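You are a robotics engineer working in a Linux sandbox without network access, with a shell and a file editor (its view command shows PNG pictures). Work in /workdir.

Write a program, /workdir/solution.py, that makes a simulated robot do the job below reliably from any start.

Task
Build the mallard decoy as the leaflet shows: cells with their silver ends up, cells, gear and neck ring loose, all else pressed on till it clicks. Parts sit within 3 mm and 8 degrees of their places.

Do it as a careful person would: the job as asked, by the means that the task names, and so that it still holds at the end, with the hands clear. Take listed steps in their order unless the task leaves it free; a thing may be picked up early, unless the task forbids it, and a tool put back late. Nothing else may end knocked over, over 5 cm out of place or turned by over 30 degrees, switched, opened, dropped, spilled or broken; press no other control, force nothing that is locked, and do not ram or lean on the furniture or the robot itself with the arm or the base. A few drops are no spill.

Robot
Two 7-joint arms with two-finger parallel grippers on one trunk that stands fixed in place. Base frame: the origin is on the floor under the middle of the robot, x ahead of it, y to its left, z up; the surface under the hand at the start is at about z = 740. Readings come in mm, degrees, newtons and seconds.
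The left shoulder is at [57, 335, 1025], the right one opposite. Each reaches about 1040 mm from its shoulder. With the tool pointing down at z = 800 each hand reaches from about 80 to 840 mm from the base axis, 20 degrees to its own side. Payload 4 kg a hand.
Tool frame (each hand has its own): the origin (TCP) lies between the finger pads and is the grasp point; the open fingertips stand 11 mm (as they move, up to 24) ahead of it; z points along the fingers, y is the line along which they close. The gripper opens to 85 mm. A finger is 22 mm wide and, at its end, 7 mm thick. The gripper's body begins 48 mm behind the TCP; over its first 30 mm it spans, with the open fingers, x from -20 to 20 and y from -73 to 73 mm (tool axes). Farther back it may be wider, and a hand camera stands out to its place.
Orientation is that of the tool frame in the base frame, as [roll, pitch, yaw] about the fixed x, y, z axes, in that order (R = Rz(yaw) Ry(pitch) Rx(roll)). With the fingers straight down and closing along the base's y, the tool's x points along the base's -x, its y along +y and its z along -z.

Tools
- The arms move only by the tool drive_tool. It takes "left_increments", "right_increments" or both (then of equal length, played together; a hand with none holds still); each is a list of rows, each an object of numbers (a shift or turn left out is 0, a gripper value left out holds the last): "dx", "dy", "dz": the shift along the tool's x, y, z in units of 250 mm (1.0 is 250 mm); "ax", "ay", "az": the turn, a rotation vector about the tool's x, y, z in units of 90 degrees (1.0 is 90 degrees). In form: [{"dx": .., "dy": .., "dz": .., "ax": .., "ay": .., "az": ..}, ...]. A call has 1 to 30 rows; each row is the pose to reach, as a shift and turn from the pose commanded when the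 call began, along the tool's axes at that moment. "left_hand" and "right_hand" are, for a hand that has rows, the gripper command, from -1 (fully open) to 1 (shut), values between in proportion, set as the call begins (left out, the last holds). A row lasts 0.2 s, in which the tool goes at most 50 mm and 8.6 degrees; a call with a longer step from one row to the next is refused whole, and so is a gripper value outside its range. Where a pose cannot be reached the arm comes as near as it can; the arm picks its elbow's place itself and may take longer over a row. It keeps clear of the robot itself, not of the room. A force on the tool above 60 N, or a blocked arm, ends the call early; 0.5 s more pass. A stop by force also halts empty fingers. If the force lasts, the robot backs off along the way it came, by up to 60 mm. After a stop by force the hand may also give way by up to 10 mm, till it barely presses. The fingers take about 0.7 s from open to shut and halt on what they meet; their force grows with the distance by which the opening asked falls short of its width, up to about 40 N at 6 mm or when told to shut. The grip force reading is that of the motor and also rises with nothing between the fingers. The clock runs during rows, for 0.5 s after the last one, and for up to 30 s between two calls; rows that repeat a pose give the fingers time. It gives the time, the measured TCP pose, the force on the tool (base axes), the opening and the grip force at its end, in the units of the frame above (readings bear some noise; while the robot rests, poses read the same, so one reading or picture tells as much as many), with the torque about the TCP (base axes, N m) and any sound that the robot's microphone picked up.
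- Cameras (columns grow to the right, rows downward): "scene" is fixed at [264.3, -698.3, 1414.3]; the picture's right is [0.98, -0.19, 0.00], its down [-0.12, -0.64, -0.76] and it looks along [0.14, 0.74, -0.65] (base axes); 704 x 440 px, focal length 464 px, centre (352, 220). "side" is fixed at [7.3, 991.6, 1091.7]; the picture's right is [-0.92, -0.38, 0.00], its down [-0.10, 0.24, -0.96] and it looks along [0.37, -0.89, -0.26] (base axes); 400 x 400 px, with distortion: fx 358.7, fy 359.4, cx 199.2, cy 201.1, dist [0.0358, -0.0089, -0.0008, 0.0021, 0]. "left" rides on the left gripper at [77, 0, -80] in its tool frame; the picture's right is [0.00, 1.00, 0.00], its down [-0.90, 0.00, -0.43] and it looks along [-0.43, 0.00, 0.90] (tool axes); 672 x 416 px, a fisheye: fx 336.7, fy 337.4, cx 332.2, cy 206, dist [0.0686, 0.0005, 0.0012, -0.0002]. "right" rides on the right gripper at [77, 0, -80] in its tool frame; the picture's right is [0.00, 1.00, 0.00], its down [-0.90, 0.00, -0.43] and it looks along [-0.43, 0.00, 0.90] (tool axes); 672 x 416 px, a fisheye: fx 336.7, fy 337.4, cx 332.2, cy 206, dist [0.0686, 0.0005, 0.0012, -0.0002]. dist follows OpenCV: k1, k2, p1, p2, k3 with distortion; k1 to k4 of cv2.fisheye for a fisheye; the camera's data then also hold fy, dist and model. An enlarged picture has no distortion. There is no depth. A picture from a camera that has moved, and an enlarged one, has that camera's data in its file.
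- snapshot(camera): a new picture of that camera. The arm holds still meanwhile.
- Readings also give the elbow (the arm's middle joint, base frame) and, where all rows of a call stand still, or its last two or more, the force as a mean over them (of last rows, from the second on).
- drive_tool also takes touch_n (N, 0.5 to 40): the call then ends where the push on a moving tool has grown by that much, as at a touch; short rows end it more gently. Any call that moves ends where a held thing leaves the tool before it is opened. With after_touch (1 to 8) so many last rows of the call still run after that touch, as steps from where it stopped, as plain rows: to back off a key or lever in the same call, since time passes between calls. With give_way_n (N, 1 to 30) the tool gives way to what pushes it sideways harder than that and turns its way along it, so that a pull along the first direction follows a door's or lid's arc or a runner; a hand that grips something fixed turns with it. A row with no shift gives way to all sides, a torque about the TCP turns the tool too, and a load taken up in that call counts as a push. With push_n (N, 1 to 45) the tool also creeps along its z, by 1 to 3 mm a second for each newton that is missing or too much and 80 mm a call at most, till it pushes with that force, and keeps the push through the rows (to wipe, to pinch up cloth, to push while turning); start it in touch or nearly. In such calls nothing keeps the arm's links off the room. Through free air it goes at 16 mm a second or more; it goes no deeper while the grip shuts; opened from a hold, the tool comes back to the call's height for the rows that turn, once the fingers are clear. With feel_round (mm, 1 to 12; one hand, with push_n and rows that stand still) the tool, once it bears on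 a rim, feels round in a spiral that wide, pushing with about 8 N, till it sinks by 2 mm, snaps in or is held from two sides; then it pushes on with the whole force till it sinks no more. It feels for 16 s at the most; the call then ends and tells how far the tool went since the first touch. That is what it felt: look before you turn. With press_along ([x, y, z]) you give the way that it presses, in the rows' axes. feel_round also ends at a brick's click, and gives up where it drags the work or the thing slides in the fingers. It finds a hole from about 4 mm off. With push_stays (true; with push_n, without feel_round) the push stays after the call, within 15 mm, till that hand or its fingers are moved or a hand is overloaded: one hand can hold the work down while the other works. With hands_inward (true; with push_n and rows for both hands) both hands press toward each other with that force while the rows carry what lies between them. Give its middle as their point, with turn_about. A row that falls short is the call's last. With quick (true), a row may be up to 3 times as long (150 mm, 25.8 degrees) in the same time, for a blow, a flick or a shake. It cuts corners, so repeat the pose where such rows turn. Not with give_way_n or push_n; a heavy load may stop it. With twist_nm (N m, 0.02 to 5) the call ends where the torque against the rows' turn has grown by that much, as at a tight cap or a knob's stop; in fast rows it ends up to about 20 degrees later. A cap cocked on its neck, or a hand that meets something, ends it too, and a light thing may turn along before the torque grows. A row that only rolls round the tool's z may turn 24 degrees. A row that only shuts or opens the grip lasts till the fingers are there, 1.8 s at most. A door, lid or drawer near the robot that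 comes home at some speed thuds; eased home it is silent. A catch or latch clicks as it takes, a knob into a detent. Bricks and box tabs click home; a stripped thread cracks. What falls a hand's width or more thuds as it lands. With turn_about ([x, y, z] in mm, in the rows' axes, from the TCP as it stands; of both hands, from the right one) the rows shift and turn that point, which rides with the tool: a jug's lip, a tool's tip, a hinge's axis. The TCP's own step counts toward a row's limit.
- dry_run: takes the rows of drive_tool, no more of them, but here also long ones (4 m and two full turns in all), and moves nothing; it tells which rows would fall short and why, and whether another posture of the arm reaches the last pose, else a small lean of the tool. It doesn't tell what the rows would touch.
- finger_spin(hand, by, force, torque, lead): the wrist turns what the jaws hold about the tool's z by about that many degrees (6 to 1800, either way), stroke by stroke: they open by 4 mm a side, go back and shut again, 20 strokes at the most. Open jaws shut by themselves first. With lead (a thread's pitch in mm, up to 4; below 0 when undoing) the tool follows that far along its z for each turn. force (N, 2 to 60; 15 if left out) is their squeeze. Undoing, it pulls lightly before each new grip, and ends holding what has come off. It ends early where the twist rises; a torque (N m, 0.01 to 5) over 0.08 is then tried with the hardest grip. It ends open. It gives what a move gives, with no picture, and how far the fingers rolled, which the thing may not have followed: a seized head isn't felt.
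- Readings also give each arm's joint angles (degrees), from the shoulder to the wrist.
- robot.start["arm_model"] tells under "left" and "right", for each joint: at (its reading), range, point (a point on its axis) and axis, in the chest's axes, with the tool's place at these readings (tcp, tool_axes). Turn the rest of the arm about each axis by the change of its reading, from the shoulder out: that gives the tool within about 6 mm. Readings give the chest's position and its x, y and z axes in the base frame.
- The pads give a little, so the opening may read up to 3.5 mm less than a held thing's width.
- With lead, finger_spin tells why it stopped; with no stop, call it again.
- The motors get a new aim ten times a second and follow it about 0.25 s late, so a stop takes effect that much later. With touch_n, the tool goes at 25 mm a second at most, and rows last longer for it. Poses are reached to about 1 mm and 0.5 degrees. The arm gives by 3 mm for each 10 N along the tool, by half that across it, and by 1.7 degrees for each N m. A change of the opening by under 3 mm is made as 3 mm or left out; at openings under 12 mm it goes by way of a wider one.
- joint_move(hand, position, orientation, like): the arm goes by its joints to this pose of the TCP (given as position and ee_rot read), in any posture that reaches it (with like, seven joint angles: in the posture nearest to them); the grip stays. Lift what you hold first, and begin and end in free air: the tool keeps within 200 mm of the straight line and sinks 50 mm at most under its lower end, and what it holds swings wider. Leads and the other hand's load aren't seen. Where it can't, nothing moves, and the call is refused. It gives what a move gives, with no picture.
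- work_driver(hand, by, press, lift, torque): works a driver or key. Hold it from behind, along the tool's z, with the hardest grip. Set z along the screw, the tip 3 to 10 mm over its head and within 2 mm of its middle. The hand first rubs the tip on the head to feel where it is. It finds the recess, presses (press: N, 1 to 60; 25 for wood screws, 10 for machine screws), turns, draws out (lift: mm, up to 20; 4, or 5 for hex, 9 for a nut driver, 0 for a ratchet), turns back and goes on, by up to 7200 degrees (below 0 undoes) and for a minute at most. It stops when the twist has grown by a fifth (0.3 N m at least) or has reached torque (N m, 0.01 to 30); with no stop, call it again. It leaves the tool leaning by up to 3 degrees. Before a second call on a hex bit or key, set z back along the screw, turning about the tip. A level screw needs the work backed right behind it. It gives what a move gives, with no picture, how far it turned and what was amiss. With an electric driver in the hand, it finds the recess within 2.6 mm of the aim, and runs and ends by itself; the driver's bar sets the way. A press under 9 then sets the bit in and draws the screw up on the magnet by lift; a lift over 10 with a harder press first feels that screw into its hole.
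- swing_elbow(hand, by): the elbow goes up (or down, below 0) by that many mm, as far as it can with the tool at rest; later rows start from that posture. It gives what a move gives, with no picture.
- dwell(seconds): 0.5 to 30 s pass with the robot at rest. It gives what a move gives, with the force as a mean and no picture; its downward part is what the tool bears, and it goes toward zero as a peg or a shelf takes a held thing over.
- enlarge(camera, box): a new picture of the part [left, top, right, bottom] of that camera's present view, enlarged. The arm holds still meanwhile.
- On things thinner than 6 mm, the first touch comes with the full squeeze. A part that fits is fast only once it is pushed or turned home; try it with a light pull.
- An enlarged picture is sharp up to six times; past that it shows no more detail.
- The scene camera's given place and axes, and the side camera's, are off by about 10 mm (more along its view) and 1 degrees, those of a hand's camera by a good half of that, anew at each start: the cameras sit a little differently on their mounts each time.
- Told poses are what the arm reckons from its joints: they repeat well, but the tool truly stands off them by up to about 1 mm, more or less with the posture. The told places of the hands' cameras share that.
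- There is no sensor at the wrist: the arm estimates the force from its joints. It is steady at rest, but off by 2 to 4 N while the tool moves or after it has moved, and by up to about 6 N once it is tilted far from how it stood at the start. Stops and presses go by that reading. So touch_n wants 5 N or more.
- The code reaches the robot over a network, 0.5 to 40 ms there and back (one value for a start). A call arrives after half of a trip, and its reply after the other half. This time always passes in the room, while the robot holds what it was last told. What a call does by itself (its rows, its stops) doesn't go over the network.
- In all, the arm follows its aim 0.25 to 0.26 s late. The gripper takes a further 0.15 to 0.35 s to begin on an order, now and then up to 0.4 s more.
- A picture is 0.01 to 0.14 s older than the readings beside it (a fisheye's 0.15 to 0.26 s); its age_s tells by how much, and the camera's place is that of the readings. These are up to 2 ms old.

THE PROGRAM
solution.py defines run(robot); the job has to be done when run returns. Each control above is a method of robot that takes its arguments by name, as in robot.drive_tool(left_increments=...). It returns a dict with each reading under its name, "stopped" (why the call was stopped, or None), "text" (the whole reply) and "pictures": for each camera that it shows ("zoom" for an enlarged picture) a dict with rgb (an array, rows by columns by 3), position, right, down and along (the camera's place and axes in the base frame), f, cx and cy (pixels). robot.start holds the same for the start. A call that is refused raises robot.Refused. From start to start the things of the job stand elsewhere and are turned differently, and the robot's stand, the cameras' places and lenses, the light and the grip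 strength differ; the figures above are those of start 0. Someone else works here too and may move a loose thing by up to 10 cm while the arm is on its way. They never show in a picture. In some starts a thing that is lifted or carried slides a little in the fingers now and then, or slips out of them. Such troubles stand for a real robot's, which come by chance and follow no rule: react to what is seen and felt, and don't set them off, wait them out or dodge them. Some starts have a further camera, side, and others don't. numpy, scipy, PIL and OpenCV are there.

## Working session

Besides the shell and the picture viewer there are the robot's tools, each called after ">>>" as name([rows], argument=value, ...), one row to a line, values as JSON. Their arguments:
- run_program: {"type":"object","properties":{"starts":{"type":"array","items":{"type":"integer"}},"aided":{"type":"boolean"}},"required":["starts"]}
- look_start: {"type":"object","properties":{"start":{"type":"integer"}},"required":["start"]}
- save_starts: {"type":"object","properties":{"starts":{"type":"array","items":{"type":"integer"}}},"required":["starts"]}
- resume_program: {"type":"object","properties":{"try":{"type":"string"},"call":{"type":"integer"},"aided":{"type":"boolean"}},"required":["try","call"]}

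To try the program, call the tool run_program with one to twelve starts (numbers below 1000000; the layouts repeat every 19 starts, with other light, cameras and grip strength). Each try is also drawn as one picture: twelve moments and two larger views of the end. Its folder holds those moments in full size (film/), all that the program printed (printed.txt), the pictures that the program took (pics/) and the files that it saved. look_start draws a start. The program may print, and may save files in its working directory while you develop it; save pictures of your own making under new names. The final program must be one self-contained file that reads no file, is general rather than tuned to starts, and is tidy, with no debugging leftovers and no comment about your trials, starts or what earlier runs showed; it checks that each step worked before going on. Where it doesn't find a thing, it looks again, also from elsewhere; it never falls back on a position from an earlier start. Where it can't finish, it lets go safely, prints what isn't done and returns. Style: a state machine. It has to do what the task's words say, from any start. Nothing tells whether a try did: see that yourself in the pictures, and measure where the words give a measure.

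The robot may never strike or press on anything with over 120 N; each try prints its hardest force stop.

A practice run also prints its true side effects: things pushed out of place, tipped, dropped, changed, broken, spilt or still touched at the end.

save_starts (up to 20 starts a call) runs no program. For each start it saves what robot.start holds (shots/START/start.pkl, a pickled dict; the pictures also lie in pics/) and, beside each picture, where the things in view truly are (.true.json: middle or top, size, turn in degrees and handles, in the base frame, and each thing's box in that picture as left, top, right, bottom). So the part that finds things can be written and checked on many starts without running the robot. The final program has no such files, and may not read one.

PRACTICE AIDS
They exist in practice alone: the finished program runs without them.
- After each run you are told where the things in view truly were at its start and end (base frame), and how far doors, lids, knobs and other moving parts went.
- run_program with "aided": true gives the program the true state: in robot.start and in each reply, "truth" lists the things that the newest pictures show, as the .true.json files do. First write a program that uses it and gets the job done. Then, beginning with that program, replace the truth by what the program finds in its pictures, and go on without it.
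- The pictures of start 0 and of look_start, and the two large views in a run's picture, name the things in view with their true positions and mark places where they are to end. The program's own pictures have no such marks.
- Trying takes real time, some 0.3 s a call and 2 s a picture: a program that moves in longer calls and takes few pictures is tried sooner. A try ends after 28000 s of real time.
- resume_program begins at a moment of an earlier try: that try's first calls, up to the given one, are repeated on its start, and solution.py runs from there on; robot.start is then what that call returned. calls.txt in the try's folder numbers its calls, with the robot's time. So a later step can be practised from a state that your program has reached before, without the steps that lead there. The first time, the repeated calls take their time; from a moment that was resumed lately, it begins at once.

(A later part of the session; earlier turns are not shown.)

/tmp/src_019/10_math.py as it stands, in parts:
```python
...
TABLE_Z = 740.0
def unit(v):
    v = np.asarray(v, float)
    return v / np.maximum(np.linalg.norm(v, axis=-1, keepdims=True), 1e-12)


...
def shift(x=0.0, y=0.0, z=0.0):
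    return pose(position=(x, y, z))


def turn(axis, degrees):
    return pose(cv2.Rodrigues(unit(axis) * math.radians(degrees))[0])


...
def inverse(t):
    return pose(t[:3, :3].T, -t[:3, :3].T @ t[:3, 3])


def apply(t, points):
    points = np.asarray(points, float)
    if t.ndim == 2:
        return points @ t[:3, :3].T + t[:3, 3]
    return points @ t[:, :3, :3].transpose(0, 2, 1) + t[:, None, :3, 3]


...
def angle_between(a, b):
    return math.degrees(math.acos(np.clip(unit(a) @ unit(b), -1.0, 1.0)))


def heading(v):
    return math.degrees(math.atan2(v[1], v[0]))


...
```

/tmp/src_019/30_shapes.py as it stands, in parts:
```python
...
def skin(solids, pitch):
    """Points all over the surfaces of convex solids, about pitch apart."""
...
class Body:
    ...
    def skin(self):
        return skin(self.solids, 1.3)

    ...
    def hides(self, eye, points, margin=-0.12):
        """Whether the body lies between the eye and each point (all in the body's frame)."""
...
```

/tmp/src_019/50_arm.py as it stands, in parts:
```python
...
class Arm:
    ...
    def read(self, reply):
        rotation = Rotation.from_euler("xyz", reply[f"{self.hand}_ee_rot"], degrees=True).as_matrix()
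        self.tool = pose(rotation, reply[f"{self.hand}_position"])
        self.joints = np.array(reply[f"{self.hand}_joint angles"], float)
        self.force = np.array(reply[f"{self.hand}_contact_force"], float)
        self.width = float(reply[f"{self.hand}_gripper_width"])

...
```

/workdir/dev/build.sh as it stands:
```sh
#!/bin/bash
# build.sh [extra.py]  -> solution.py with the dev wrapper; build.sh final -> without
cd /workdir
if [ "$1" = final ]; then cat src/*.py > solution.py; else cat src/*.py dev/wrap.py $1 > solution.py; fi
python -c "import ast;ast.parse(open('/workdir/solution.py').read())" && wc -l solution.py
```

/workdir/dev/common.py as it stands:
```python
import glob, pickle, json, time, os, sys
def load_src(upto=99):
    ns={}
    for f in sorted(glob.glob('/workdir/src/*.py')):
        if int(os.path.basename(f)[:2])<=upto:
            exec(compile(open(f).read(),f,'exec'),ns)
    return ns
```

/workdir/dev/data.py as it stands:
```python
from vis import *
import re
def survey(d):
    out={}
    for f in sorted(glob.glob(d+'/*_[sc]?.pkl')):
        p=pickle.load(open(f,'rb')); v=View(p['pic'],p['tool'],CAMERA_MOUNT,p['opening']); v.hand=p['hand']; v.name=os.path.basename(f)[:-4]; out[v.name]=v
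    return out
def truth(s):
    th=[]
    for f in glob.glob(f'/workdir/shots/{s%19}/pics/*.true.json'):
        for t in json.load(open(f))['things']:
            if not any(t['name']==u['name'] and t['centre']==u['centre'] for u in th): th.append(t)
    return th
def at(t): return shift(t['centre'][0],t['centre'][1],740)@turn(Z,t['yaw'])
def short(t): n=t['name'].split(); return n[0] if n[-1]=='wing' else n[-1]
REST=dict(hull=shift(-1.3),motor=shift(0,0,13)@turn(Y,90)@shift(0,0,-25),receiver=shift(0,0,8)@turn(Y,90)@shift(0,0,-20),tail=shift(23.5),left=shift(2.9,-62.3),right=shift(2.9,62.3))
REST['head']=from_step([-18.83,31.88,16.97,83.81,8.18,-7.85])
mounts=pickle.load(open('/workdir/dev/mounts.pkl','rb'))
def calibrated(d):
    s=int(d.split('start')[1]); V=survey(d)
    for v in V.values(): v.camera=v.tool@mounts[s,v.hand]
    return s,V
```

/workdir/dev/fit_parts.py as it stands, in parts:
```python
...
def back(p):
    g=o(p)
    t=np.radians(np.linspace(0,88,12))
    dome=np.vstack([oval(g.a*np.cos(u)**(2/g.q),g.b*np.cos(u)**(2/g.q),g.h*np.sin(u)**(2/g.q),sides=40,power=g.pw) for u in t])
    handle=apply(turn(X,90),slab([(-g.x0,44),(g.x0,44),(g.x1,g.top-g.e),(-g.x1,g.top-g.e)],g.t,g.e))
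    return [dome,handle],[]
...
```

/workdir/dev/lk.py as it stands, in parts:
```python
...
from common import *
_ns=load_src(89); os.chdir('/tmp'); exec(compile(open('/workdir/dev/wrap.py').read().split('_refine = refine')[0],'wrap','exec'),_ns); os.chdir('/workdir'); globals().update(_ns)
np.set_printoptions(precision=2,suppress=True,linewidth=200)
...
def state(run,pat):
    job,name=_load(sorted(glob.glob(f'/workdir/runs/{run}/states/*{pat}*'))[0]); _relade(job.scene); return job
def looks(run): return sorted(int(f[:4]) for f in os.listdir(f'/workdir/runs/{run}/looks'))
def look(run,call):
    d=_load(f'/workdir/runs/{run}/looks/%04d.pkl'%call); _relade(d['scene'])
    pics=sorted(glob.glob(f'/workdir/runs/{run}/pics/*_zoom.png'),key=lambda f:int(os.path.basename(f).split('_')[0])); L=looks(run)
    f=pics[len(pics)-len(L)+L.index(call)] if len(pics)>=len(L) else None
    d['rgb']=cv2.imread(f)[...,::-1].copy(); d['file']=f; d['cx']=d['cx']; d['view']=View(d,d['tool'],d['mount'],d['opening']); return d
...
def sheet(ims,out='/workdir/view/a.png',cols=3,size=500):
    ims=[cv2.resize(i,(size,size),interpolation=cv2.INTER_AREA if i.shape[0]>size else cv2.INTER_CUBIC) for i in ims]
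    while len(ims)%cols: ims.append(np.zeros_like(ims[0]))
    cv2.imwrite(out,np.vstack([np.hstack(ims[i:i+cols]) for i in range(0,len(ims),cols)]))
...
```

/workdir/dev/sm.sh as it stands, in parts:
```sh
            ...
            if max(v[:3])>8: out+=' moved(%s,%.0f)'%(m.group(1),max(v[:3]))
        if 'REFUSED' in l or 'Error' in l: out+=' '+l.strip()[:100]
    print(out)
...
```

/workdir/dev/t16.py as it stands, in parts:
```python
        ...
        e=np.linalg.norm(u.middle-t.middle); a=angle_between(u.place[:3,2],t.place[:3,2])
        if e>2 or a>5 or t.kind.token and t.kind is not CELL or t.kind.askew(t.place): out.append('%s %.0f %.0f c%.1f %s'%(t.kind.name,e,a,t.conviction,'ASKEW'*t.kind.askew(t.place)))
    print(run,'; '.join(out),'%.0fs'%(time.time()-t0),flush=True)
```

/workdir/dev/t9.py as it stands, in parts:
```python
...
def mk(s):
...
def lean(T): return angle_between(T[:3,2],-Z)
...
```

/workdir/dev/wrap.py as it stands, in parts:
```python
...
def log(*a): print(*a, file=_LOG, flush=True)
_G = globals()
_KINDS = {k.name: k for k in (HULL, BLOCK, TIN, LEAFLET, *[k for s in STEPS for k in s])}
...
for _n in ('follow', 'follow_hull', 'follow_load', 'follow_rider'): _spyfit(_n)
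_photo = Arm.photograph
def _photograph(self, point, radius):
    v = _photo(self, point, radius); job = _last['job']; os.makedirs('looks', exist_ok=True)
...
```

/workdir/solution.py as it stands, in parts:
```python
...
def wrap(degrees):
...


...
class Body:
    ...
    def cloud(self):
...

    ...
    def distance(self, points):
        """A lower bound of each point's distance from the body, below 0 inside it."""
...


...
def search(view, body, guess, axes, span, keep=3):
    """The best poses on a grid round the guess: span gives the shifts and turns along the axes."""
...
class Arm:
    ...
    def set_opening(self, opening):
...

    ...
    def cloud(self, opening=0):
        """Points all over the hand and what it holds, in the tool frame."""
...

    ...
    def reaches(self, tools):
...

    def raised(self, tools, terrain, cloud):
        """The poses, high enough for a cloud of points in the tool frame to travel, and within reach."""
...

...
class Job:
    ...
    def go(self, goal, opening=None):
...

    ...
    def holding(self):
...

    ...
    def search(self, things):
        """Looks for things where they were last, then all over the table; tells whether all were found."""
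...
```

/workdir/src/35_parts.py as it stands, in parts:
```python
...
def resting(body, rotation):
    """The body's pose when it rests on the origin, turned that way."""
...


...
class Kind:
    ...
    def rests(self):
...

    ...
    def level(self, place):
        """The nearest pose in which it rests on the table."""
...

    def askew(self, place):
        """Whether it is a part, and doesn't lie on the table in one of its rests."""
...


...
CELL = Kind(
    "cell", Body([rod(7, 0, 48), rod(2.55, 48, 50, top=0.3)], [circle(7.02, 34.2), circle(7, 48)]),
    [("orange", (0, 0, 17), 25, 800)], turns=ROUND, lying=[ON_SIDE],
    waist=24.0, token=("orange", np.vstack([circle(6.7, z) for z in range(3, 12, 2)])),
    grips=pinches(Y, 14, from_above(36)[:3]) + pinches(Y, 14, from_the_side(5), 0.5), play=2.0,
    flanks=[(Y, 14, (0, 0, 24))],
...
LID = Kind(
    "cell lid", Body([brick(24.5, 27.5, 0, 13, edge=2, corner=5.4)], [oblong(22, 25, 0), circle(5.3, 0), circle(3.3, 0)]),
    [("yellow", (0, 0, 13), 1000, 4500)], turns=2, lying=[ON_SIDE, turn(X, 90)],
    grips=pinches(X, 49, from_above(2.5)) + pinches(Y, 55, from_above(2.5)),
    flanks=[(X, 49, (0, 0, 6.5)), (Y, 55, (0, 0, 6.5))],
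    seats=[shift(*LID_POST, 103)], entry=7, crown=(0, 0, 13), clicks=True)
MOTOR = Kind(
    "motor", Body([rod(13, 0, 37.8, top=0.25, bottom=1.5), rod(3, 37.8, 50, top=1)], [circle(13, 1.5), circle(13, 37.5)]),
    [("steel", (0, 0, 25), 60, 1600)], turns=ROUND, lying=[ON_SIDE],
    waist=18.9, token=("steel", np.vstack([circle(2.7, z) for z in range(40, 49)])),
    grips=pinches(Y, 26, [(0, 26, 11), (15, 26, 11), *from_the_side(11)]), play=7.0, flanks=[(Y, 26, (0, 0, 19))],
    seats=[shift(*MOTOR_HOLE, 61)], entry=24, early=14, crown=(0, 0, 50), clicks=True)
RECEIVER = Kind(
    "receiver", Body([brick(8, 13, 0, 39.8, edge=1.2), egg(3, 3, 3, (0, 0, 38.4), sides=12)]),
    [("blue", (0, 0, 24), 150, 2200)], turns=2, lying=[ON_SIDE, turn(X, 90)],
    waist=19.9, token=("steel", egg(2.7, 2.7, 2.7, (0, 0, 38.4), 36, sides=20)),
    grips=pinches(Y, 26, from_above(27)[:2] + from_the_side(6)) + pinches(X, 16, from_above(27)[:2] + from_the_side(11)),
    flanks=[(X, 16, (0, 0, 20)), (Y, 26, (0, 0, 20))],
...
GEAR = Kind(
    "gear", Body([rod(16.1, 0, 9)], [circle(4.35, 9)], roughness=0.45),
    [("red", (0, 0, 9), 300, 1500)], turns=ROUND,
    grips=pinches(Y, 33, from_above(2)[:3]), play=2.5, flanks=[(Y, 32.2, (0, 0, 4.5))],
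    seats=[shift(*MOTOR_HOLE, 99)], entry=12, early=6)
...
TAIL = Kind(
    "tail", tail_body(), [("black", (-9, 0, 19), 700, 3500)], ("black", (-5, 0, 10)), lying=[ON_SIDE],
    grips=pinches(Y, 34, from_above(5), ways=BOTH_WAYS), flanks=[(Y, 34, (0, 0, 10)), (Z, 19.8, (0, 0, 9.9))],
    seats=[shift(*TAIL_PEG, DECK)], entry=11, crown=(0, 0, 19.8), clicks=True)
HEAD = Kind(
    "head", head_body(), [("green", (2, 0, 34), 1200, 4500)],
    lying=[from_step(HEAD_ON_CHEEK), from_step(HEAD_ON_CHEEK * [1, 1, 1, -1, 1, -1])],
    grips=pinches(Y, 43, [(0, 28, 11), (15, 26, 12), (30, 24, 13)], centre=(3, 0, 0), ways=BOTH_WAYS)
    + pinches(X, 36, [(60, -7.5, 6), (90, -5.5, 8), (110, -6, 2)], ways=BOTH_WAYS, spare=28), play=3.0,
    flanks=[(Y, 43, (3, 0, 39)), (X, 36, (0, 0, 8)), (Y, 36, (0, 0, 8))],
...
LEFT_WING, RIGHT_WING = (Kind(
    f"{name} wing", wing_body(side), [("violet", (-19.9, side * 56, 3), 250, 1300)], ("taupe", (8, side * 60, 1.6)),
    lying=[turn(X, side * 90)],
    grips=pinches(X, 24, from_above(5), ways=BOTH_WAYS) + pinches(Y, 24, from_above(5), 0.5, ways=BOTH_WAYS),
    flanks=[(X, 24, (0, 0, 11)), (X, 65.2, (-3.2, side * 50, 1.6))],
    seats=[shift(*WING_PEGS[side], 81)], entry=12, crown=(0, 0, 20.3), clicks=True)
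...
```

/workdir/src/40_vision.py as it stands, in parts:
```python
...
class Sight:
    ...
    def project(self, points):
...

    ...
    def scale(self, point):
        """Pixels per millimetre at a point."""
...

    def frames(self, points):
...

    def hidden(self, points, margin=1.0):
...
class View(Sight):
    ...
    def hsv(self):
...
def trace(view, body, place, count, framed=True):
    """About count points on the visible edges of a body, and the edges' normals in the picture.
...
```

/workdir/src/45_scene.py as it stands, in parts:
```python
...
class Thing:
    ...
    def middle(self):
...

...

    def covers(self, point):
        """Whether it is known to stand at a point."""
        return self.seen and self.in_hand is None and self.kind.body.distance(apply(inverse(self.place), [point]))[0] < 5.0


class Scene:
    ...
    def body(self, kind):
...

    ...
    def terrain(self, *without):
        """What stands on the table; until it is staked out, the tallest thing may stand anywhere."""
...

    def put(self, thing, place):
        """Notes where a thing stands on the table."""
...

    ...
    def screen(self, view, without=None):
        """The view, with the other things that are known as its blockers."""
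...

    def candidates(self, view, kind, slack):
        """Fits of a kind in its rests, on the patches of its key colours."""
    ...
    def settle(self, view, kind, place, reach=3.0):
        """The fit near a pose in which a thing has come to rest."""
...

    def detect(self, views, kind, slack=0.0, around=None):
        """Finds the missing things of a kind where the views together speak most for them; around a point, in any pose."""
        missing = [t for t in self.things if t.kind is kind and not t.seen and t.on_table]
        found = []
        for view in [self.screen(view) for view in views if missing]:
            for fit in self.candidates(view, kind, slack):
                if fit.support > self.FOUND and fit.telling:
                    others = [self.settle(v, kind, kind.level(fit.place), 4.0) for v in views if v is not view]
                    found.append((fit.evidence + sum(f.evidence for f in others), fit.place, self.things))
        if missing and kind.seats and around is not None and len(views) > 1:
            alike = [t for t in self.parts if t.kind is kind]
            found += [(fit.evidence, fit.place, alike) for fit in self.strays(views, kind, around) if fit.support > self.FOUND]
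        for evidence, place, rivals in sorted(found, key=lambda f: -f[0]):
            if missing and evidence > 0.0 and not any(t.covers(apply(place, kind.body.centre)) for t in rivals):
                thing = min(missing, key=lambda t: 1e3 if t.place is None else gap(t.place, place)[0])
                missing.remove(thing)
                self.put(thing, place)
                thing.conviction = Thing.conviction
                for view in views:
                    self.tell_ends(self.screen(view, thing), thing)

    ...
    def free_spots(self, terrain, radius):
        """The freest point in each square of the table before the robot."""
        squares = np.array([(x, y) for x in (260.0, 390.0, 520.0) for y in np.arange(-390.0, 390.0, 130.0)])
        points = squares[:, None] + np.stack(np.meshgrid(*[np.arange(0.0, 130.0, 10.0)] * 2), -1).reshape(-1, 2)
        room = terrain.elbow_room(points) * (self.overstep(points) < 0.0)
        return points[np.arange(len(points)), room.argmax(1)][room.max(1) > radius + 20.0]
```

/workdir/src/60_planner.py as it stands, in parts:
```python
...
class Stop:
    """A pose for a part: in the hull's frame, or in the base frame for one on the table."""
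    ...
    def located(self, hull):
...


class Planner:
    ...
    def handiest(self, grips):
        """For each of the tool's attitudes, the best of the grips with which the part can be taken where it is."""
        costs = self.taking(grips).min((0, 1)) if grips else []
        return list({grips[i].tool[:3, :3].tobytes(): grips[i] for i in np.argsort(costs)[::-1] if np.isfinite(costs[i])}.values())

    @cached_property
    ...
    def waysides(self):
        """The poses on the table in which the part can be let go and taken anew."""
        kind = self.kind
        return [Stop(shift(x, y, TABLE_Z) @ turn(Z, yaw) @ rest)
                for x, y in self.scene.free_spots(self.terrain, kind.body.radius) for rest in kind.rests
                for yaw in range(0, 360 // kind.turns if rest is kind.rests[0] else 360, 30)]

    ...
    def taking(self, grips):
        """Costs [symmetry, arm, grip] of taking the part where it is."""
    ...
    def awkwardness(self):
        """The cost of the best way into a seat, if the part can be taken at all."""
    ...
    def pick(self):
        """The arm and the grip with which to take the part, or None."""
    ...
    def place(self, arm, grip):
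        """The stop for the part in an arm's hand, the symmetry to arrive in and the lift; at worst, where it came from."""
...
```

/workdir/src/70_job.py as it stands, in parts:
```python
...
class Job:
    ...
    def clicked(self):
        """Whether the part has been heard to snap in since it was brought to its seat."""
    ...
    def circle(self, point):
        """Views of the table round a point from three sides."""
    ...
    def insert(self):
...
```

```bash
cd /workdir && cat > dev/t17.py <<'E'
# offline planner: parts that have tumbled
from t9 import *
def facet(kind,R):
    pts=apply(R,kind.body.points); c=apply(R,kind.body.skin.mean(0)); H=ConvexHull(pts).equations; H=H[H[:,2]<-.05]
    n=H[np.argmin((H[:,:3]@c+H[:,3])/H[:,2]),:3]; ax=np.cross(n,-Z)
    return (turn(ax,angle_between(n,-Z)) if np.linalg.norm(ax)>1e-6 else np.eye(4))@R
s=int(sys.argv[1])
for kind,R in ((LID,turn(X,180)),(LID,turn(X,90)),(TAIL,turn(X,180)),(TAIL,turn(X,90)),(TAIL,turn(Y,90)),(LEFT_WING,turn(X,180)),(RIGHT_WING,turn(X,180)),(RECEIVER,turn(X,180)),(HEAD,turn(Y,100)),(GEAR,turn(Y,90)),(CELL,None),(MOTOR,None)):
    arms,sc=mk(s); part=[p for p in sc.parts if p.kind is kind][0]; t0=time.time()
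    spots=sc.free_spots(sc.terrain(part),60); xy=spots[len(spots)//2]
    if R is None: sc.put(part,sc.hull.place@shift(-80,0,85)@turn(Z,70)@kind.rests[1])
    else: sc.put(part,shift(*xy,740)@turn(Z,40)@resting(kind.body,facet(kind,R)))
    txt=kind.name+' up%s:'%part.place[2,:3].round(1)
    for hop in range(5):
        P=Planner(arms,sc,part); txt+=' [%d aw %.1f]'%(len(P.grips),P.awkwardness()); r=P.pick()
        if r is None: txt+=' NOPICK'; break
        arm,g=r; T=part.place@g.tool; part.in_hand=inverse(g.tool)
        stop,sym,lift=Planner(arms,sc,part).place(arm,g); P=stop.located(sc.hull)@sym@g.tool; part.in_hand=None
        txt+=' %s%d>%d%s w%d c%.1f'%(arm.hand[0].upper(),lean(T),lean(P),'+%.0f'%lift if lift else '',g.width,g.cost)
        if stop.on_hull: txt+=' SEAT'; break
        sc.put(part,stop.place); txt+=' up%s'%part.place[2,:3].round(1)
    print(txt,'%.0fs'%(time.time()-t0),flush=True)
E
cd dev && python t17.py 0
```

```text
cell lid up[ 0.  0. -1.]: [80 aw 0.0] R60>29 w49 c3.0 up[0. 1. 0.] [16 aw 0.0] L60>29 w49 c0.0 SEAT 5s
cell lid up[0. 1. 0.]: [16 aw 0.0] R60>29 w49 c0.0 SEAT 0s
tail up[-0.1 -0.  -1. ]: [62 aw 0.0] L52>30 w34 c2.6 up[-1.  0.  0.] [16 aw 0.0] L45>45 w34 c0.0 SEAT 4s
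tail up[-0.1  1.   0. ]: [60 aw 0.0] NOPICK 1s
tail up[-1.  0.  0.]: [16 aw 0.0] L45>45 w34 c0.0 SEAT 0s
left wing up[ 0.  -0.1 -1. ]: [107 aw 0.0] NOPICK 2s
right wing up[ 0.   0.1 -1. ]: [110 aw 0.0] NOPICK 2s
receiver up[ 0.  -0.1 -1. ]: [28 aw 0.0] L60>29 w26 c0.0 up[-1.  0.  0.] [28 aw 0.0] L60>29+5 w26 c0.0 SEAT 2s
head up[-0.6  0.  -0.8]: [101 aw 0.0] R53>51 w36 c2.6 up[-0.2 -1.   0.1] [24 aw 0.0] R26>59+8 w36 c0.0 up[0. 0. 1.] [24 aw 0.0] L0>0 w43 c0.0 SEAT 5s
gear up[-1.  -0.1  0. ]: [50 aw 0.0] L45>44 w32 c2.0 SEAT 4s
cell up[-1.  0.  0.]: [16 aw 0.0] L30>59 w14 c0.5 up[0. 0. 1.] [16 aw 0.0] L0>0 w14 c0.0 SEAT 3s
motor up[-1.  0.  0.]: [14 aw 0.0] L30>59 w26 c0.0 up[0. 0. 1.] [14 aw 0.0] L0>0 w26 c0.0 SEAT 3s
```

```bash
cd /workdir && python - <<'E'
def rep(a,b,n=1):
    global s
    assert s.count(a)>=1,(a,s.count(a))
    s=s.replace(a,b) if n==0 else s.replace(a,b,n)
p='src/60_planner.py'; s=open(p).read()
rep('''        return [Stop(shift(x, y, TABLE_Z) @ turn(Z, yaw) @ rest)
                for x, y in self.scene.free_spots(self.terrain, kind.body.radius) for rest in kind.rests
''','''        return [Stop(shift(x, y, TABLE_Z) @ turn(Z, yaw) @ rest) for rest in kind.rests
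                for x, y in self.scene.free_spots(self.terrain, np.hypot(*apply(rest, kind.body.points).T[:2]).max() + 32.0)
''')
rep('''        """For each of the tool's attitudes, the best of the grips with which the part can be taken where it is."""
        costs = self.taking(grips).min((0, 1)) if grips else []
        return list({grips[i].tool[:3, :3].tobytes(): grips[i] for i in np.argsort(costs)[::-1] if np.isfinite(costs[i])}.values())
''','''        """The best of the grips with which the part can be taken where it is: three for each attitude of the tool."""
        costs, attitudes = self.taking(grips).min((0, 1)) if grips else [], {}
        for i in np.argsort(costs)[:np.isfinite(costs).sum()]:
            attitudes.setdefault(grips[i].tool[:3, :3].tobytes(), []).append(grips[i])
        return [grip for alike in attitudes.values() for grip in alike[:3]]
''')
open(p,'w').write(s)
p='src/45_scene.py'; s=open(p).read()
rep('room.max(1) > radius + 20.0]','room.max(1) > radius]')
rep('''"""The freest point in each square of the table before the robot."""''','''"""The freest point in each square of the table before the robot, if that much is free round it."""''')
open(p,'w').write(s)
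E
sed -i "s/'ASKEW'\*t.kind.askew(t.place)/'ASKEW'*int(t.kind.askew(t.place))/" dev/t16.py
(cd dev && python t17.py 0 | grep "tail\|wing"; python t17.py 5 | grep "tail\|wing\|lid") > /tmp/c.txt 2>&1 & python dev/t16.py 019_start{0,1,2,3,4,6} > /tmp/b.txt 2>&1; wait; cat /tmp/c.txt /tmp/b.txt
```

```text
tail up[-0.1 -0.  -1. ]: [90 aw 0.0] L52>30 w34 c2.6 up[-1.  0.  0.] [16 aw 0.0] L45>45 w34 c0.0 SEAT 5s
tail up[-0.1  1.   0. ]: [84 aw 0.0] R26>59 w19 c2.6 up[-1.  0.  0.] [16 aw 0.0] L45>45 w34 c0.0 SEAT 4s
tail up[-1.  0.  0.]: [16 aw 0.0] L45>45 w34 c0.0 SEAT 1s
left wing up[ 0.  -0.1 -1. ]: [121 aw 0.0] R52>45 w65 c2.6 up[0. 1. 0.] [122 aw 0.0] R45>45 w24 c2.0 up[0. 0. 1.] [32 aw 0.0] L0>0 w24 c0.0 SEAT 9s
right wing up[ 0.   0.1 -1. ]: [137 aw 0.0] NOPICK 2s
cell lid up[ 0.  0. -1.]: [82 aw 0.0] L30>59 w49 c3.1 up[0. 1. 0.] [16 aw 0.0] R45>45 w49 c0.0 SEAT 6s
cell lid up[0. 1. 0.]: [108 aw 0.0] L0>0 w49 c2.0 up[0. 1. 0.] [16 aw 0.0] R60>29 w49 c0.0 SEAT 5s
tail up[-0.1 -0.  -1. ]: [63 aw 0.6] NOPICK 2s
tail up[-0.1  1.   0. ]: [72 aw 0.6] L26>59 w19 c5.7 up[-1.  0.  0.] [16 aw 0.6] R45>45 w34 c0.0 up[0. 0. 1.] [16 aw 0.6] L14>14 w34 c0.0 SEAT 4s
tail up[-1.  0.  0.]: [48 aw 20.0] NOPICK 1s
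left wing up[ 0.  -0.1 -1. ]: [106 aw 0.0] NOPICK 2s
right wing up[ 0.   0.1 -1. ]: [105 aw 0.0] L37>59 w65 c2.6 up[ 0. -1.  0.] [131 aw 0.0] R45>45 w24 c2.0 up[0. 0. 1.] [32 aw 0.0] L0>0 w24 c0.0 SEAT 8s
019_start0 motor 0 0 c17.2 ; receiver 2 180 c2.2  43s
019_start1 cell 2 180 c2.8 ; motor 0 0 c3.2 ; receiver 2 180 c1.7  28s
019_start2 motor 0 0 c1.4 ; receiver 2 180 c0.7  52s
019_start3 motor 0 0 c0.7 ; receiver 0 0 c2.6  42s
019_start4 motor 0 0 c3.0 ; receiver 0 0 c1.7  26s
019_start6 cell lid 3 0 c0.3 ; motor 0 0 c8.7 ; receiver 0 0 c0.3  22s
```

```bash
cd /workdir && cat > dev/t18.py <<'E'
import sys; sys.path.insert(0,'/workdir/dev')
from lk import *
ims=[]
for run in sys.argv[1:]:
    job=state(run,'choose'); ref=job.scene; L=looks(run); H=[]
    for c in [c for c in L if c<=41]:
        d=look(run,c); v=d['view']; v.camera=v.tool@[a for a in job.arms if a.hand==d['hand']][0].mount
        for t in ref.parts[:4]:
            if t.place is None or not v.frames(t.middle): continue
            ref.screen(v,t); marks=CELL.token[1]; o=[]
            for place in (t.place,t.place@CELL.end_for_end):
                eye,pts=apply(inverse(place),v.camera[:3,3]),apply(place,marks)
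                pts=pts[v.frames(pts)&~v.hidden(pts)&~CELL.body.hides(eye,marks+1.2*unit(eye-marks))]
                px=v.project(pts).round().astype(int); h=np.median(v.hsv[px[:,1],px[:,0]],0) if len(px) else None
                o+=[len(np.unique(px,axis=0)),h]
            if run[-1]=='1' and (o[0] or o[2]): print(run,c,t.place[:3,3].round(),'up %.0f'%t.place[2,2],*o)
            if o[0]>10: H.append(o[1])
    print(run,np.percentile(H,[0,50,100],axis=0).T.ravel())
E
python dev/t18.py 019_start{1,0,2,3,4,6}
```

```text
019_start1 4 [421. 197. 740.] up 1 0 None 18 [28.89  0.42  0.67]
019_start1 4 [455. 210. 740.] up 1 16 [24.09  0.58  0.61] 20 [31.    0.33  0.74]
019_start1 4 [503. 199. 740.] up 1 24 [23.61  0.62  0.58] 29 [32.27  0.39  0.66]
019_start1 4 [417. 238. 748.] up 0 59 [35.38  0.36  0.85] 0 None
019_start1 7 [421. 197. 740.] up 1 1 [19.37  0.6   0.4 ] 48 [33.62  0.43  0.65]
019_start1 7 [455. 210. 740.] up 1 39 [21.51  0.67  0.47] 46 [35.18  0.37  0.68]
019_start1 7 [503. 199. 740.] up 1 35 [21.68  0.65  0.5 ] 36 [34.31  0.38  0.67]
019_start1 7 [417. 238. 748.] up 0 62 [35.6   0.38  0.87] 0 None
019_start1 18 [421. 197. 740.] up 1 0 None 65 [34.76  0.43  0.64]
019_start1 18 [417. 238. 748.] up 0 17 [35.07  0.41  0.82] 0 None
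019_start1 22 [421. 197. 740.] up 1 0 None 75 [35.01  0.44  0.62]
019_start1 26 [421. 197. 740.] up 1 0 None 55 [35.91  0.45  0.64]
019_start1 26 [417. 238. 748.] up 0 9 [35.97  0.39  0.86] 0 None
019_start1 31 [421. 197. 740.] up 1 0 None 16 [35.09  0.45  0.63]
019_start1 31 [417. 238. 748.] up 0 3 [35.57  0.39  0.89] 0 None
019_start1 39 [455. 210. 740.] up 1 67 [18.79  0.81  0.48] 50 [33.97  0.47  0.62]
019_start1 39 [503. 199. 740.] up 1 71 [18.85  0.81  0.5 ] 51 [34.8   0.46  0.61]
019_start1 [18.79 23.61 35.6   0.36  0.62  0.81  0.47  0.58  0.87]
019_start0 [18.33 19.46 22.98  0.6   0.77  0.82  0.46  0.49  0.58]
019_start2 [18.34 20.56 23.84  0.61  0.71  0.82  0.41  0.53  0.61]
019_start3 [18.43 19.5  22.43  0.68  0.77  0.84  0.47  0.53  0.6 ]
019_start4 [18.56 20.22 22.91  0.56  0.75  0.84  0.45  0.51  0.58]
019_start6 [18.15 19.87 24.43  0.58  0.73  0.82  0.51  0.57  0.6 ]
```

```bash
cd /workdir && python - <<'E'
import sys; sys.path.insert(0,'/workdir/dev')
from lk import *
run='019_start1'; job=state(run,'choose'); ref=job.scene; ims=[]
for c in (4,7,18,42):
    d=look(run,c); v=d['view']; v.camera=v.tool@[a for a in job.arms if a.hand==d['hand']][0].mount
    p=np.array([440,215,760.]); c0=v.project(p); r=v.scale(p)*90; z=400/(2*r); M=np.array([[z,0,200-z*c0[0]],[0,z,200-z*c0[1]]]); im=cv2.warpAffine(v.rgb[...,::-1],M,(400,400),flags=cv2.INTER_CUBIC)
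    for t in ref.parts[:4]:
        ref.screen(v,t)
        for u,w in v.project(trace(v,CELL.body,t.place,150)[0])@M[:,:2].T+M[:,2]: cv2.circle(im,(int(round(u)),int(round(w))),0,(255,0,255),-1)
    ims.append(im)
sheet(ims,cols=4,size=400)
E
```

```text
(no output)
```

View /workdir/view/a.png

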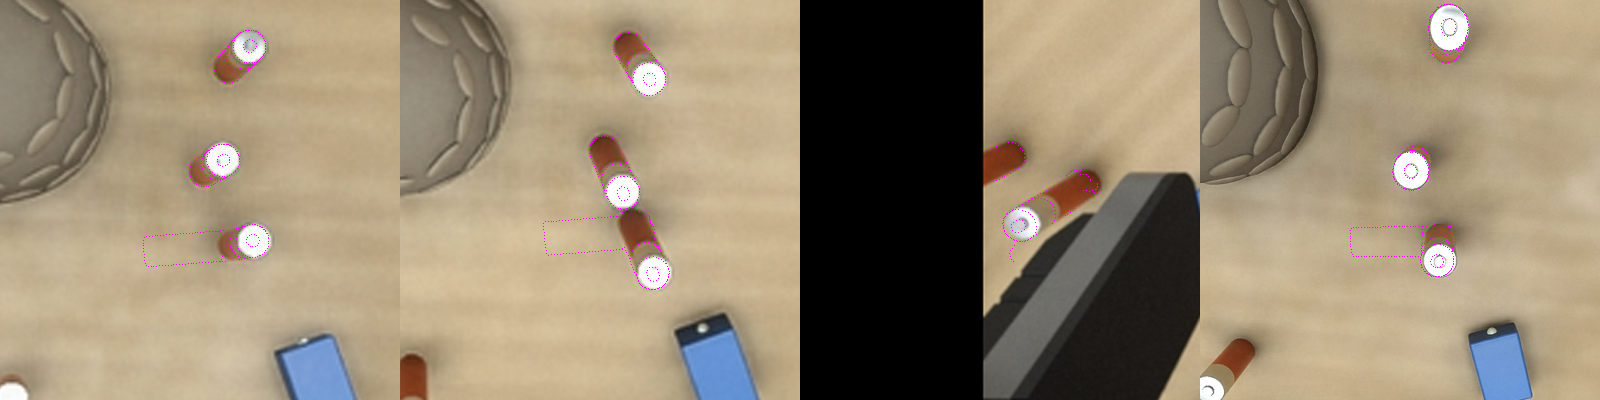

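```bash
cd /workdir && python - <<'E'
def rep(a,b,n=1):
    global s
    assert s.count(a)>=1,(a,s.count(a))
    s=s.replace(a,b) if n==0 else s.replace(a,b,n)
p='src/45_scene.py'; s=open(p).read()
rep('''    def covers(self, point):
        """Whether it is known to stand at a point."""
        return self.seen and self.in_hand is None and self.kind.body.distance(apply(inverse(self.place), [point]))[0] < 5.0
''','''    def overlaps(self, body, place):
        """Whether it is known to stand where a body would be."""
        points = apply(place, np.vstack([body.cloud, body.centre]))
        return self.seen and self.in_hand is None and self.kind.body.distance(apply(inverse(self.place), points)).min() < -3.0
''')
rep('t.covers(apply(place, kind.body.centre))','t.overlaps(kind.body, place)')
open(p,'w').write(s)
E
cat > dev/x2.py <<'E'
# dev only: lets parts fall on purpose, to practise the recovery
_rng = None; _dropped = {}
def HOOK(job, state):
    global _rng
    part, arm = job.part, job.arm
    if _rng is None: _rng = np.random.default_rng(int(abs(arm.tool[0, 3]) * 1000) + SEED)
    if part is not None and part.attempts > 9 and part.seat is None and state.__name__ == 'choose': return job.give_up
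    if state.__name__ == 'carry' and id(part) not in _dropped and job.holding():
        _dropped[id(part)] = 1
        if _rng.random() > CHANCE.get(part.kind.name, 0.5): return
        spot = apply(job.scene.hull.place, (_rng.uniform(-125, 110), _rng.uniform(-60, 60), 0))
        tool = shift(*(spot - arm.tool[:3, 3])) @ arm.tool
        tool = arm.raised(tool, job.scene.terrain(), arm.cloud())
        if not arm.reaches(tool)[0]: log('HOOK out of reach'); return
        job.go(tool); log('HOOK drop', part.kind.name, apply(inverse(job.scene.hull.place), arm.tool[:3, 3]))
        arm.set_opening(min(arm.width + 20, 85)); arm.set_opening(0.0)
SEED = 1
CHANCE = {'cell': 0.6, 'cell lid': 1, 'motor': 1, 'receiver': 1, 'gear': 0.7, 'back': 0.5, 'neck ring': 0.5, 'tail': 1, 'head': 0.7, 'left wing': 0.7, 'right wing': 0.7}
E
python - <<'E'
s=open('/workdir/dev/wrap.py').read()
s=s.replace('''_photo = Arm.photograph
''','''_detect = Scene.detect
def _detect2(self, views, kind, slack=0.0, around=None):
    miss = [t for t in self.things if t.kind is kind and not t.seen and t.on_table]; t0 = time.process_time(); fits = []
    def tb(*a):
        fits.append(_tumble(*a)); return fits[-1]
    _G['tumble'] = tb
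    _detect(self, views, kind, slack, around)
    if self.borders is not None:
        for t in miss:
            log('     DETECT', kind.name, t.seen, *(('askew' if kind.askew(t.place) else 'level', t.middle, 'up', t.place[2, :3], 'in hull', apply(inverse(self.hull.place), t.middle)) if t.seen else ()),
                'strays', ' '.join('%.2f/%.0f' % (f.support, f.evidence) for f in fits), 'cpu %.0f' % (time.process_time() - t0))
_tumble = tumble; Scene.detect = _detect2
_photo = Arm.photograph
''')
open('/workdir/dev/wrap.py','w').write(s)
s=open('/workdir/dev/sm.sh').read()
s=s.replace("""        if 'REFUSED' in l""","""        m=re.search(r'DETECT (.*?) (True|False) (askew|level)?',l)
        if m: out+=' <%s%s>'%(m.group(3) or 'none', ' z%.0f up%.1f'%(float(re.findall(r'\\[(.*?)\\]',l)[2].split()[2]),float(re.findall(r'\\[(.*?)\\]',l)[1].split()[2])) if m.group(3) else '')
        if l.startswith('HOOK'): out+=' *'+l.split()[1]
        if 'REFUSED' in l""")
open('/workdir/dev/sm.sh','w').write(s)
E
python dev/t16.py 019_start1; dev/build.sh dev/x2.py; python -m pyflakes solution.py 2>/dev/null | head
```

```text
019_start1 cell 11 180 c6.2 ASKEW; motor 0 0 c3.2 ; receiver 2 180 c1.7  40s
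2086 solution.py
```

```bash
cd /workdir && cat > dev/t19.py <<'E'
import sys; sys.path.insert(0,'/workdir/dev')
from lk import *
run=sys.argv[1]; kind=_KINDS[sys.argv[2]]
job=state(run,'choose'); ref=job.scene; L=looks(run); n=int(os.path.basename(sorted(glob.glob(f'runs/{run}/states/*inventory*'))[0])[:4])
views=[]
for c in L:
    if c>n: break
    d=look(run,c); v=d['view']; v.camera=v.tool@[a for a in job.arms if a.hand==d['hand']][0].mount; views.append(v)
for t in ref.things:
    if t.kind is kind: t.seen=False
for v in views: ref.screen(v)
for i,v in enumerate(views):
    for f in ref.candidates(v,kind,0):
        if f.support>.48:
            o=[ref.settle(w,kind,kind.level(f.place),4.) for w in views if w is not v]
            print(i,apply(f.place,kind.body.centre).round(),'up%.0f'%f.place[2,2],'sup %.2f ev %.0f sc %.1f'%(f.support,f.evidence,v.scale(f.place[:3,3])),'sum %.0f'%(f.evidence+sum(g.evidence for g in o)),' '.join('%.2f'%g.support for g in o if g.length))
E
python dev/t19.py 019_start1 cell | sort -k2,3 | cut -c1-150
```

```text
Traceback (most recent call last):
  File "/workdir/dev/t19.py", line 3, in <module>
    run=sys.argv[1]; kind=_KINDS[sys.argv[2]]
                          ^^^^^^
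NameError: name '_KINDS' is not defined
```

```bash
cd /workdir && sed -i 's/kind=_KINDS/import lk; kind=lk._KINDS/' dev/t19.py && python dev/t19.py 019_start1 cell | sort -k2,3 | cut -c1-150
```

```text
1 [335. 300. 747.] up-0 sup 0.95 ev 25 sc 0.8 sum -22 0.38 0.27
5 [349. 317. 747.] up0 sup 0.86 ev 63 sc 1.3 sum 10 0.26 0.26
1 [353. 300. 765.] up1 sup 0.97 ev 29 sc 0.8 sum 134 0.72 0.93
5 [353. 300. 765.] up1 sup 0.93 ev 68 sc 1.3 sum 135 0.72 0.96
7 [418. 187. 765.] up1 sup 0.59 ev 19 sc 1.4 sum 129 0.67 0.75 0.42 0.53 0.50
5 [419. 215. 748.] up0 sup 0.75 ev 61 sc 1.3 sum 38 0.21 0.22 0.42 0.81 0.90
4 [420. 195. 765.] up1 sup 0.86 ev 76 sc 1.2 sum 357 0.67 0.74 0.88 0.87 0.94
7 [420. 195. 747.] up0 sup 0.53 ev 11 sc 1.4 sum -46 0.26 0.18 0.52 0.51 0.47
1 [420. 196. 747.] up-0 sup 0.71 ev 43 sc 0.8 sum -191 0.24 0.23 0.14 0.10 0.10 0.30
5 [420. 197. 765.] up1 sup 0.88 ev 107 sc 1.2 sum 357 0.67 0.75 0.86 0.87 0.94
1 [421. 196. 765.] up1 sup 0.75 ev 54 sc 0.8 sum 356 0.67 0.86 0.88 0.87 0.94
6 [421. 197. 765.] up1 sup 0.87 ev 47 sc 1.4 sum 357 0.67 0.75 0.86 0.88 0.94
4 [423. 205. 747.] up0 sup 0.72 ev 43 sc 1.2 sum 36 0.21 0.22 0.59 0.58 0.94
6 [425. 215. 747.] up-0 sup 0.85 ev 33 sc 1.4 sum -42 0.21 0.22 0.49 0.28 0.94
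1 [439. 203. 747.] up-0 sup 0.63 ev 29 sc 0.8 sum -79 0.30 0.29 0.43 0.24 0.28 0.30
4 [455. 209. 765.] up1 sup 0.96 ev 21 sc 1.2 sum 189 0.71 0.72 0.96 0.87
1 [455. 210. 765.] up1 sup 0.72 ev 47 sc 0.8 sum 188 0.71 0.96 0.96 0.87
5 [455. 210. 765.] up1 sup 0.96 ev 29 sc 1.3 sum 189 0.71 0.72 0.96 0.87
9 [455. 210. 765.] up1 sup 0.87 ev 53 sc 1.2 sum 188 0.71 0.72 0.96 0.96
5 [455. 228. 747.] up-0 sup 0.94 ev 28 sc 1.3 sum -59 0.14 0.17 0.72 0.55
9 [462. 227. 747.] up0 sup 0.60 ev 15 sc 1.2 sum -39 0.07 0.18 0.94 0.70
9 [503. 198. 765.] up1 sup 0.89 ev 43 sc 1.2 sum 111 0.66 0.66
0 [503. 199. 765.] up1 sup 0.65 ev 32 sc 0.8 sum 110 0.66 0.90
1 [503. 199. 765.] up1 sup 0.66 ev 35 sc 0.8 sum 111 0.65 0.90
1 [506. 201. 747.] up0 sup 0.50 ev 8 sc 0.8 sum -46 0.20 0.05 0.43
9 [512. 214. 747.] up-0 sup 0.91 ev 37 sc 1.2 sum -73 0.14 0.13
```

```bash
cd /workdir && python - <<'E'
p='src/45_scene.py'; s=open(p).read()
s=s.replace("np.vstack([body.cloud, body.centre]))","np.vstack([body.skin[::5], body.centre]))").replace("points)).min() < -3.0","points)).min() < -2.0")
open(p,'w').write(s)
E
python dev/t16.py 019_start{1,0,2} > /tmp/a.txt 2>&1 & python dev/t16.py 019_start{3,4,6} > /tmp/b.txt 2>&1; wait; cat /tmp/a.txt /tmp/b.txt;  dev/build.sh dev/x2.py
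```

```text
019_start1 cell 125 171 c3.7 ; motor 0 0 c3.2 ; receiver 2 180 c1.7  56s
019_start0 motor 0 0 c17.2 ; receiver 2 180 c2.2  95s
019_start2 motor 0 0 c1.4 ; receiver 2 180 c0.7  118s
019_start3 motor 0 0 c0.7 ; receiver 0 0 c2.6  129s
019_start4 motor 0 0 c3.0 ; receiver 0 0 c1.7  75s
019_start6 cell lid 3 0 c0.3 ; motor 0 0 c8.7 ; receiver 0 0 c0.3  57s
2086 solution.py
```

```bash
cd /workdir && python - <<'E'
def rep(a,b,n=1):
    global s
    assert s.count(a)>=1,(a,s.count(a))
    s=s.replace(a,b) if n==0 else s.replace(a,b,n)
p='src/45_scene.py'; s=open(p).read()
rep('''        points = apply(place, np.vstack([body.skin[::5], body.centre]))
        return self.seen and self.in_hand is None and self.kind.body.distance(apply(inverse(self.place), points)).min() < -2.0
''','''        if not self.seen or self.in_hand is not None:
            return False
        own, points = self.kind.body, apply(inverse(self.place) @ place, np.vstack([body.skin[::5], body.centre]))
        near = points[np.linalg.norm(points - own.centre, axis=1) < own.radius]
        return own.distance(near).min(initial=0.0) < -2.0
''')
open(p,'w').write(s)
s=open('dev/t16.py').read()
s=s.replace("    out=[]\n","    out=[]\n    if os.environ.get('ALL'): print([(t.kind.name,t.middle.round().tolist(),round(t.place[2,2],1)) for t in sc.things if t.seen])\n")
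open('dev/t16.py','w').write(s)
E
ALL=1 python dev/t16.py 019_start1 | sed 's/np.float64//g'; python - <<'E'
import sys; sys.path.insert(0,'/workdir/dev')
from data import *
print([(t['name'],t['centre']) for t in truth(1) if 'cell' in t['name'] or 'block' in t['name']])
E
```

```text
[('hull', [349.0, -63.0, 803.0], (1.0)), ('leaflet', [784.0, -24.0, 872.0], (1.0)), ('cell', [421.0, 197.0, 765.0], (1.0)), ('cell', [455.0, 210.0, 765.0], (1.0)), ('cell', [503.0, 199.0, 765.0], (1.0)), ('cell', [349.0, 317.0, 747.0], (0.0)), ('cell lid', [275.0, 447.0, 746.0], (1.0)), ('motor', [384.0, 376.0, 753.0], (-0.0)), ('receiver', [357.0, 160.0, 748.0], (-0.0)), ('gear', [605.0, -34.0, 745.0], (1.0)), ('back', [499.0, 343.0, 777.0], (1.0)), ('neck ring', [430.0, -493.0, 744.0], (1.0)), ('tail', [338.0, -551.0, 755.0], (1.0)), ('head', [601.0, -157.0, 758.0], (0.1)), ('left wing', [416.0, -331.0, 750.0], (1.0)), ('right wing', [581.0, -391.0, 751.0], (1.0)), ('drilled block', [285.0, 240.0, 750.0], (1.0)), ('tin', [781.0, -561.0, 769.0], (1.0)), ('tin', [821.0, -471.0, 770.0], (1.0))]
019_start1 cell 125 171 c3.7 ; motor 0 0 c3.2 ; receiver 2 180 c1.7  37s
[('orange cell', [455.0, 210.0, 765.0]), ('orange cell', [503.0, 198.0, 765.0]), ('orange cell', [421.0, 196.0, 765.0]), ('orange cell', [353.0, 300.0, 765.0]), ('yellow cell lid', [274.0, 447.0, 746.0])]
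```

```bash
cd /workdir && python - <<'E'
import sys; sys.path.insert(0,'/workdir/dev')
from lk import *
run='019_start1'; job=state(run,'choose'); ref=job.scene; ims=[]; L=looks(run)
print([ (t.middle.round(),heading(t.place[:,0])) for t in ref.others])
for c in (L[0],L[1],L[5],L[10]):
    d=look(run,c); v=d['view']; v.camera=v.tool@[a for a in job.arms if a.hand==d['hand']][0].mount
    p=np.array([310,265,760.]); c0=v.project(p); r=v.scale(p)*130; z=400/(2*r); M=np.array([[z,0,200-z*c0[0]],[0,z,200-z*c0[1]]]); im=cv2.warpAffine(v.rgb[...,::-1],M,(400,400),flags=cv2.INTER_CUBIC)
    for t in ref.others[:1]:
        ref.screen(v,t)
        for u,w in v.project(trace(v,t.kind.body,t.place,250)[0])@M[:,:2].T+M[:,2]: cv2.circle(im,(int(round(u)),int(round(w))),0,(255,0,255),-1)
    ims.append(im)
sheet(ims,cols=4,size=400)
from data import truth
print([(t['name'],t['centre'],t['yaw']) for t in truth(1) if abs(t['centre'][0]-300)<80 and abs(t['centre'][1]-250)<100])
E
```

```text
[(array([285., 240., 750.]), 90.25350083625308), (array([ 781., -561.,  769.]), -8.41207535061643), (array([ 821., -471.,  770.]), 0.2631143196288435)]
[('orange cell', [353.0, 300.0, 765.0], 120.0), ('blue receiver', [356.0, 159.0, 748.0], -161.0)]
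```

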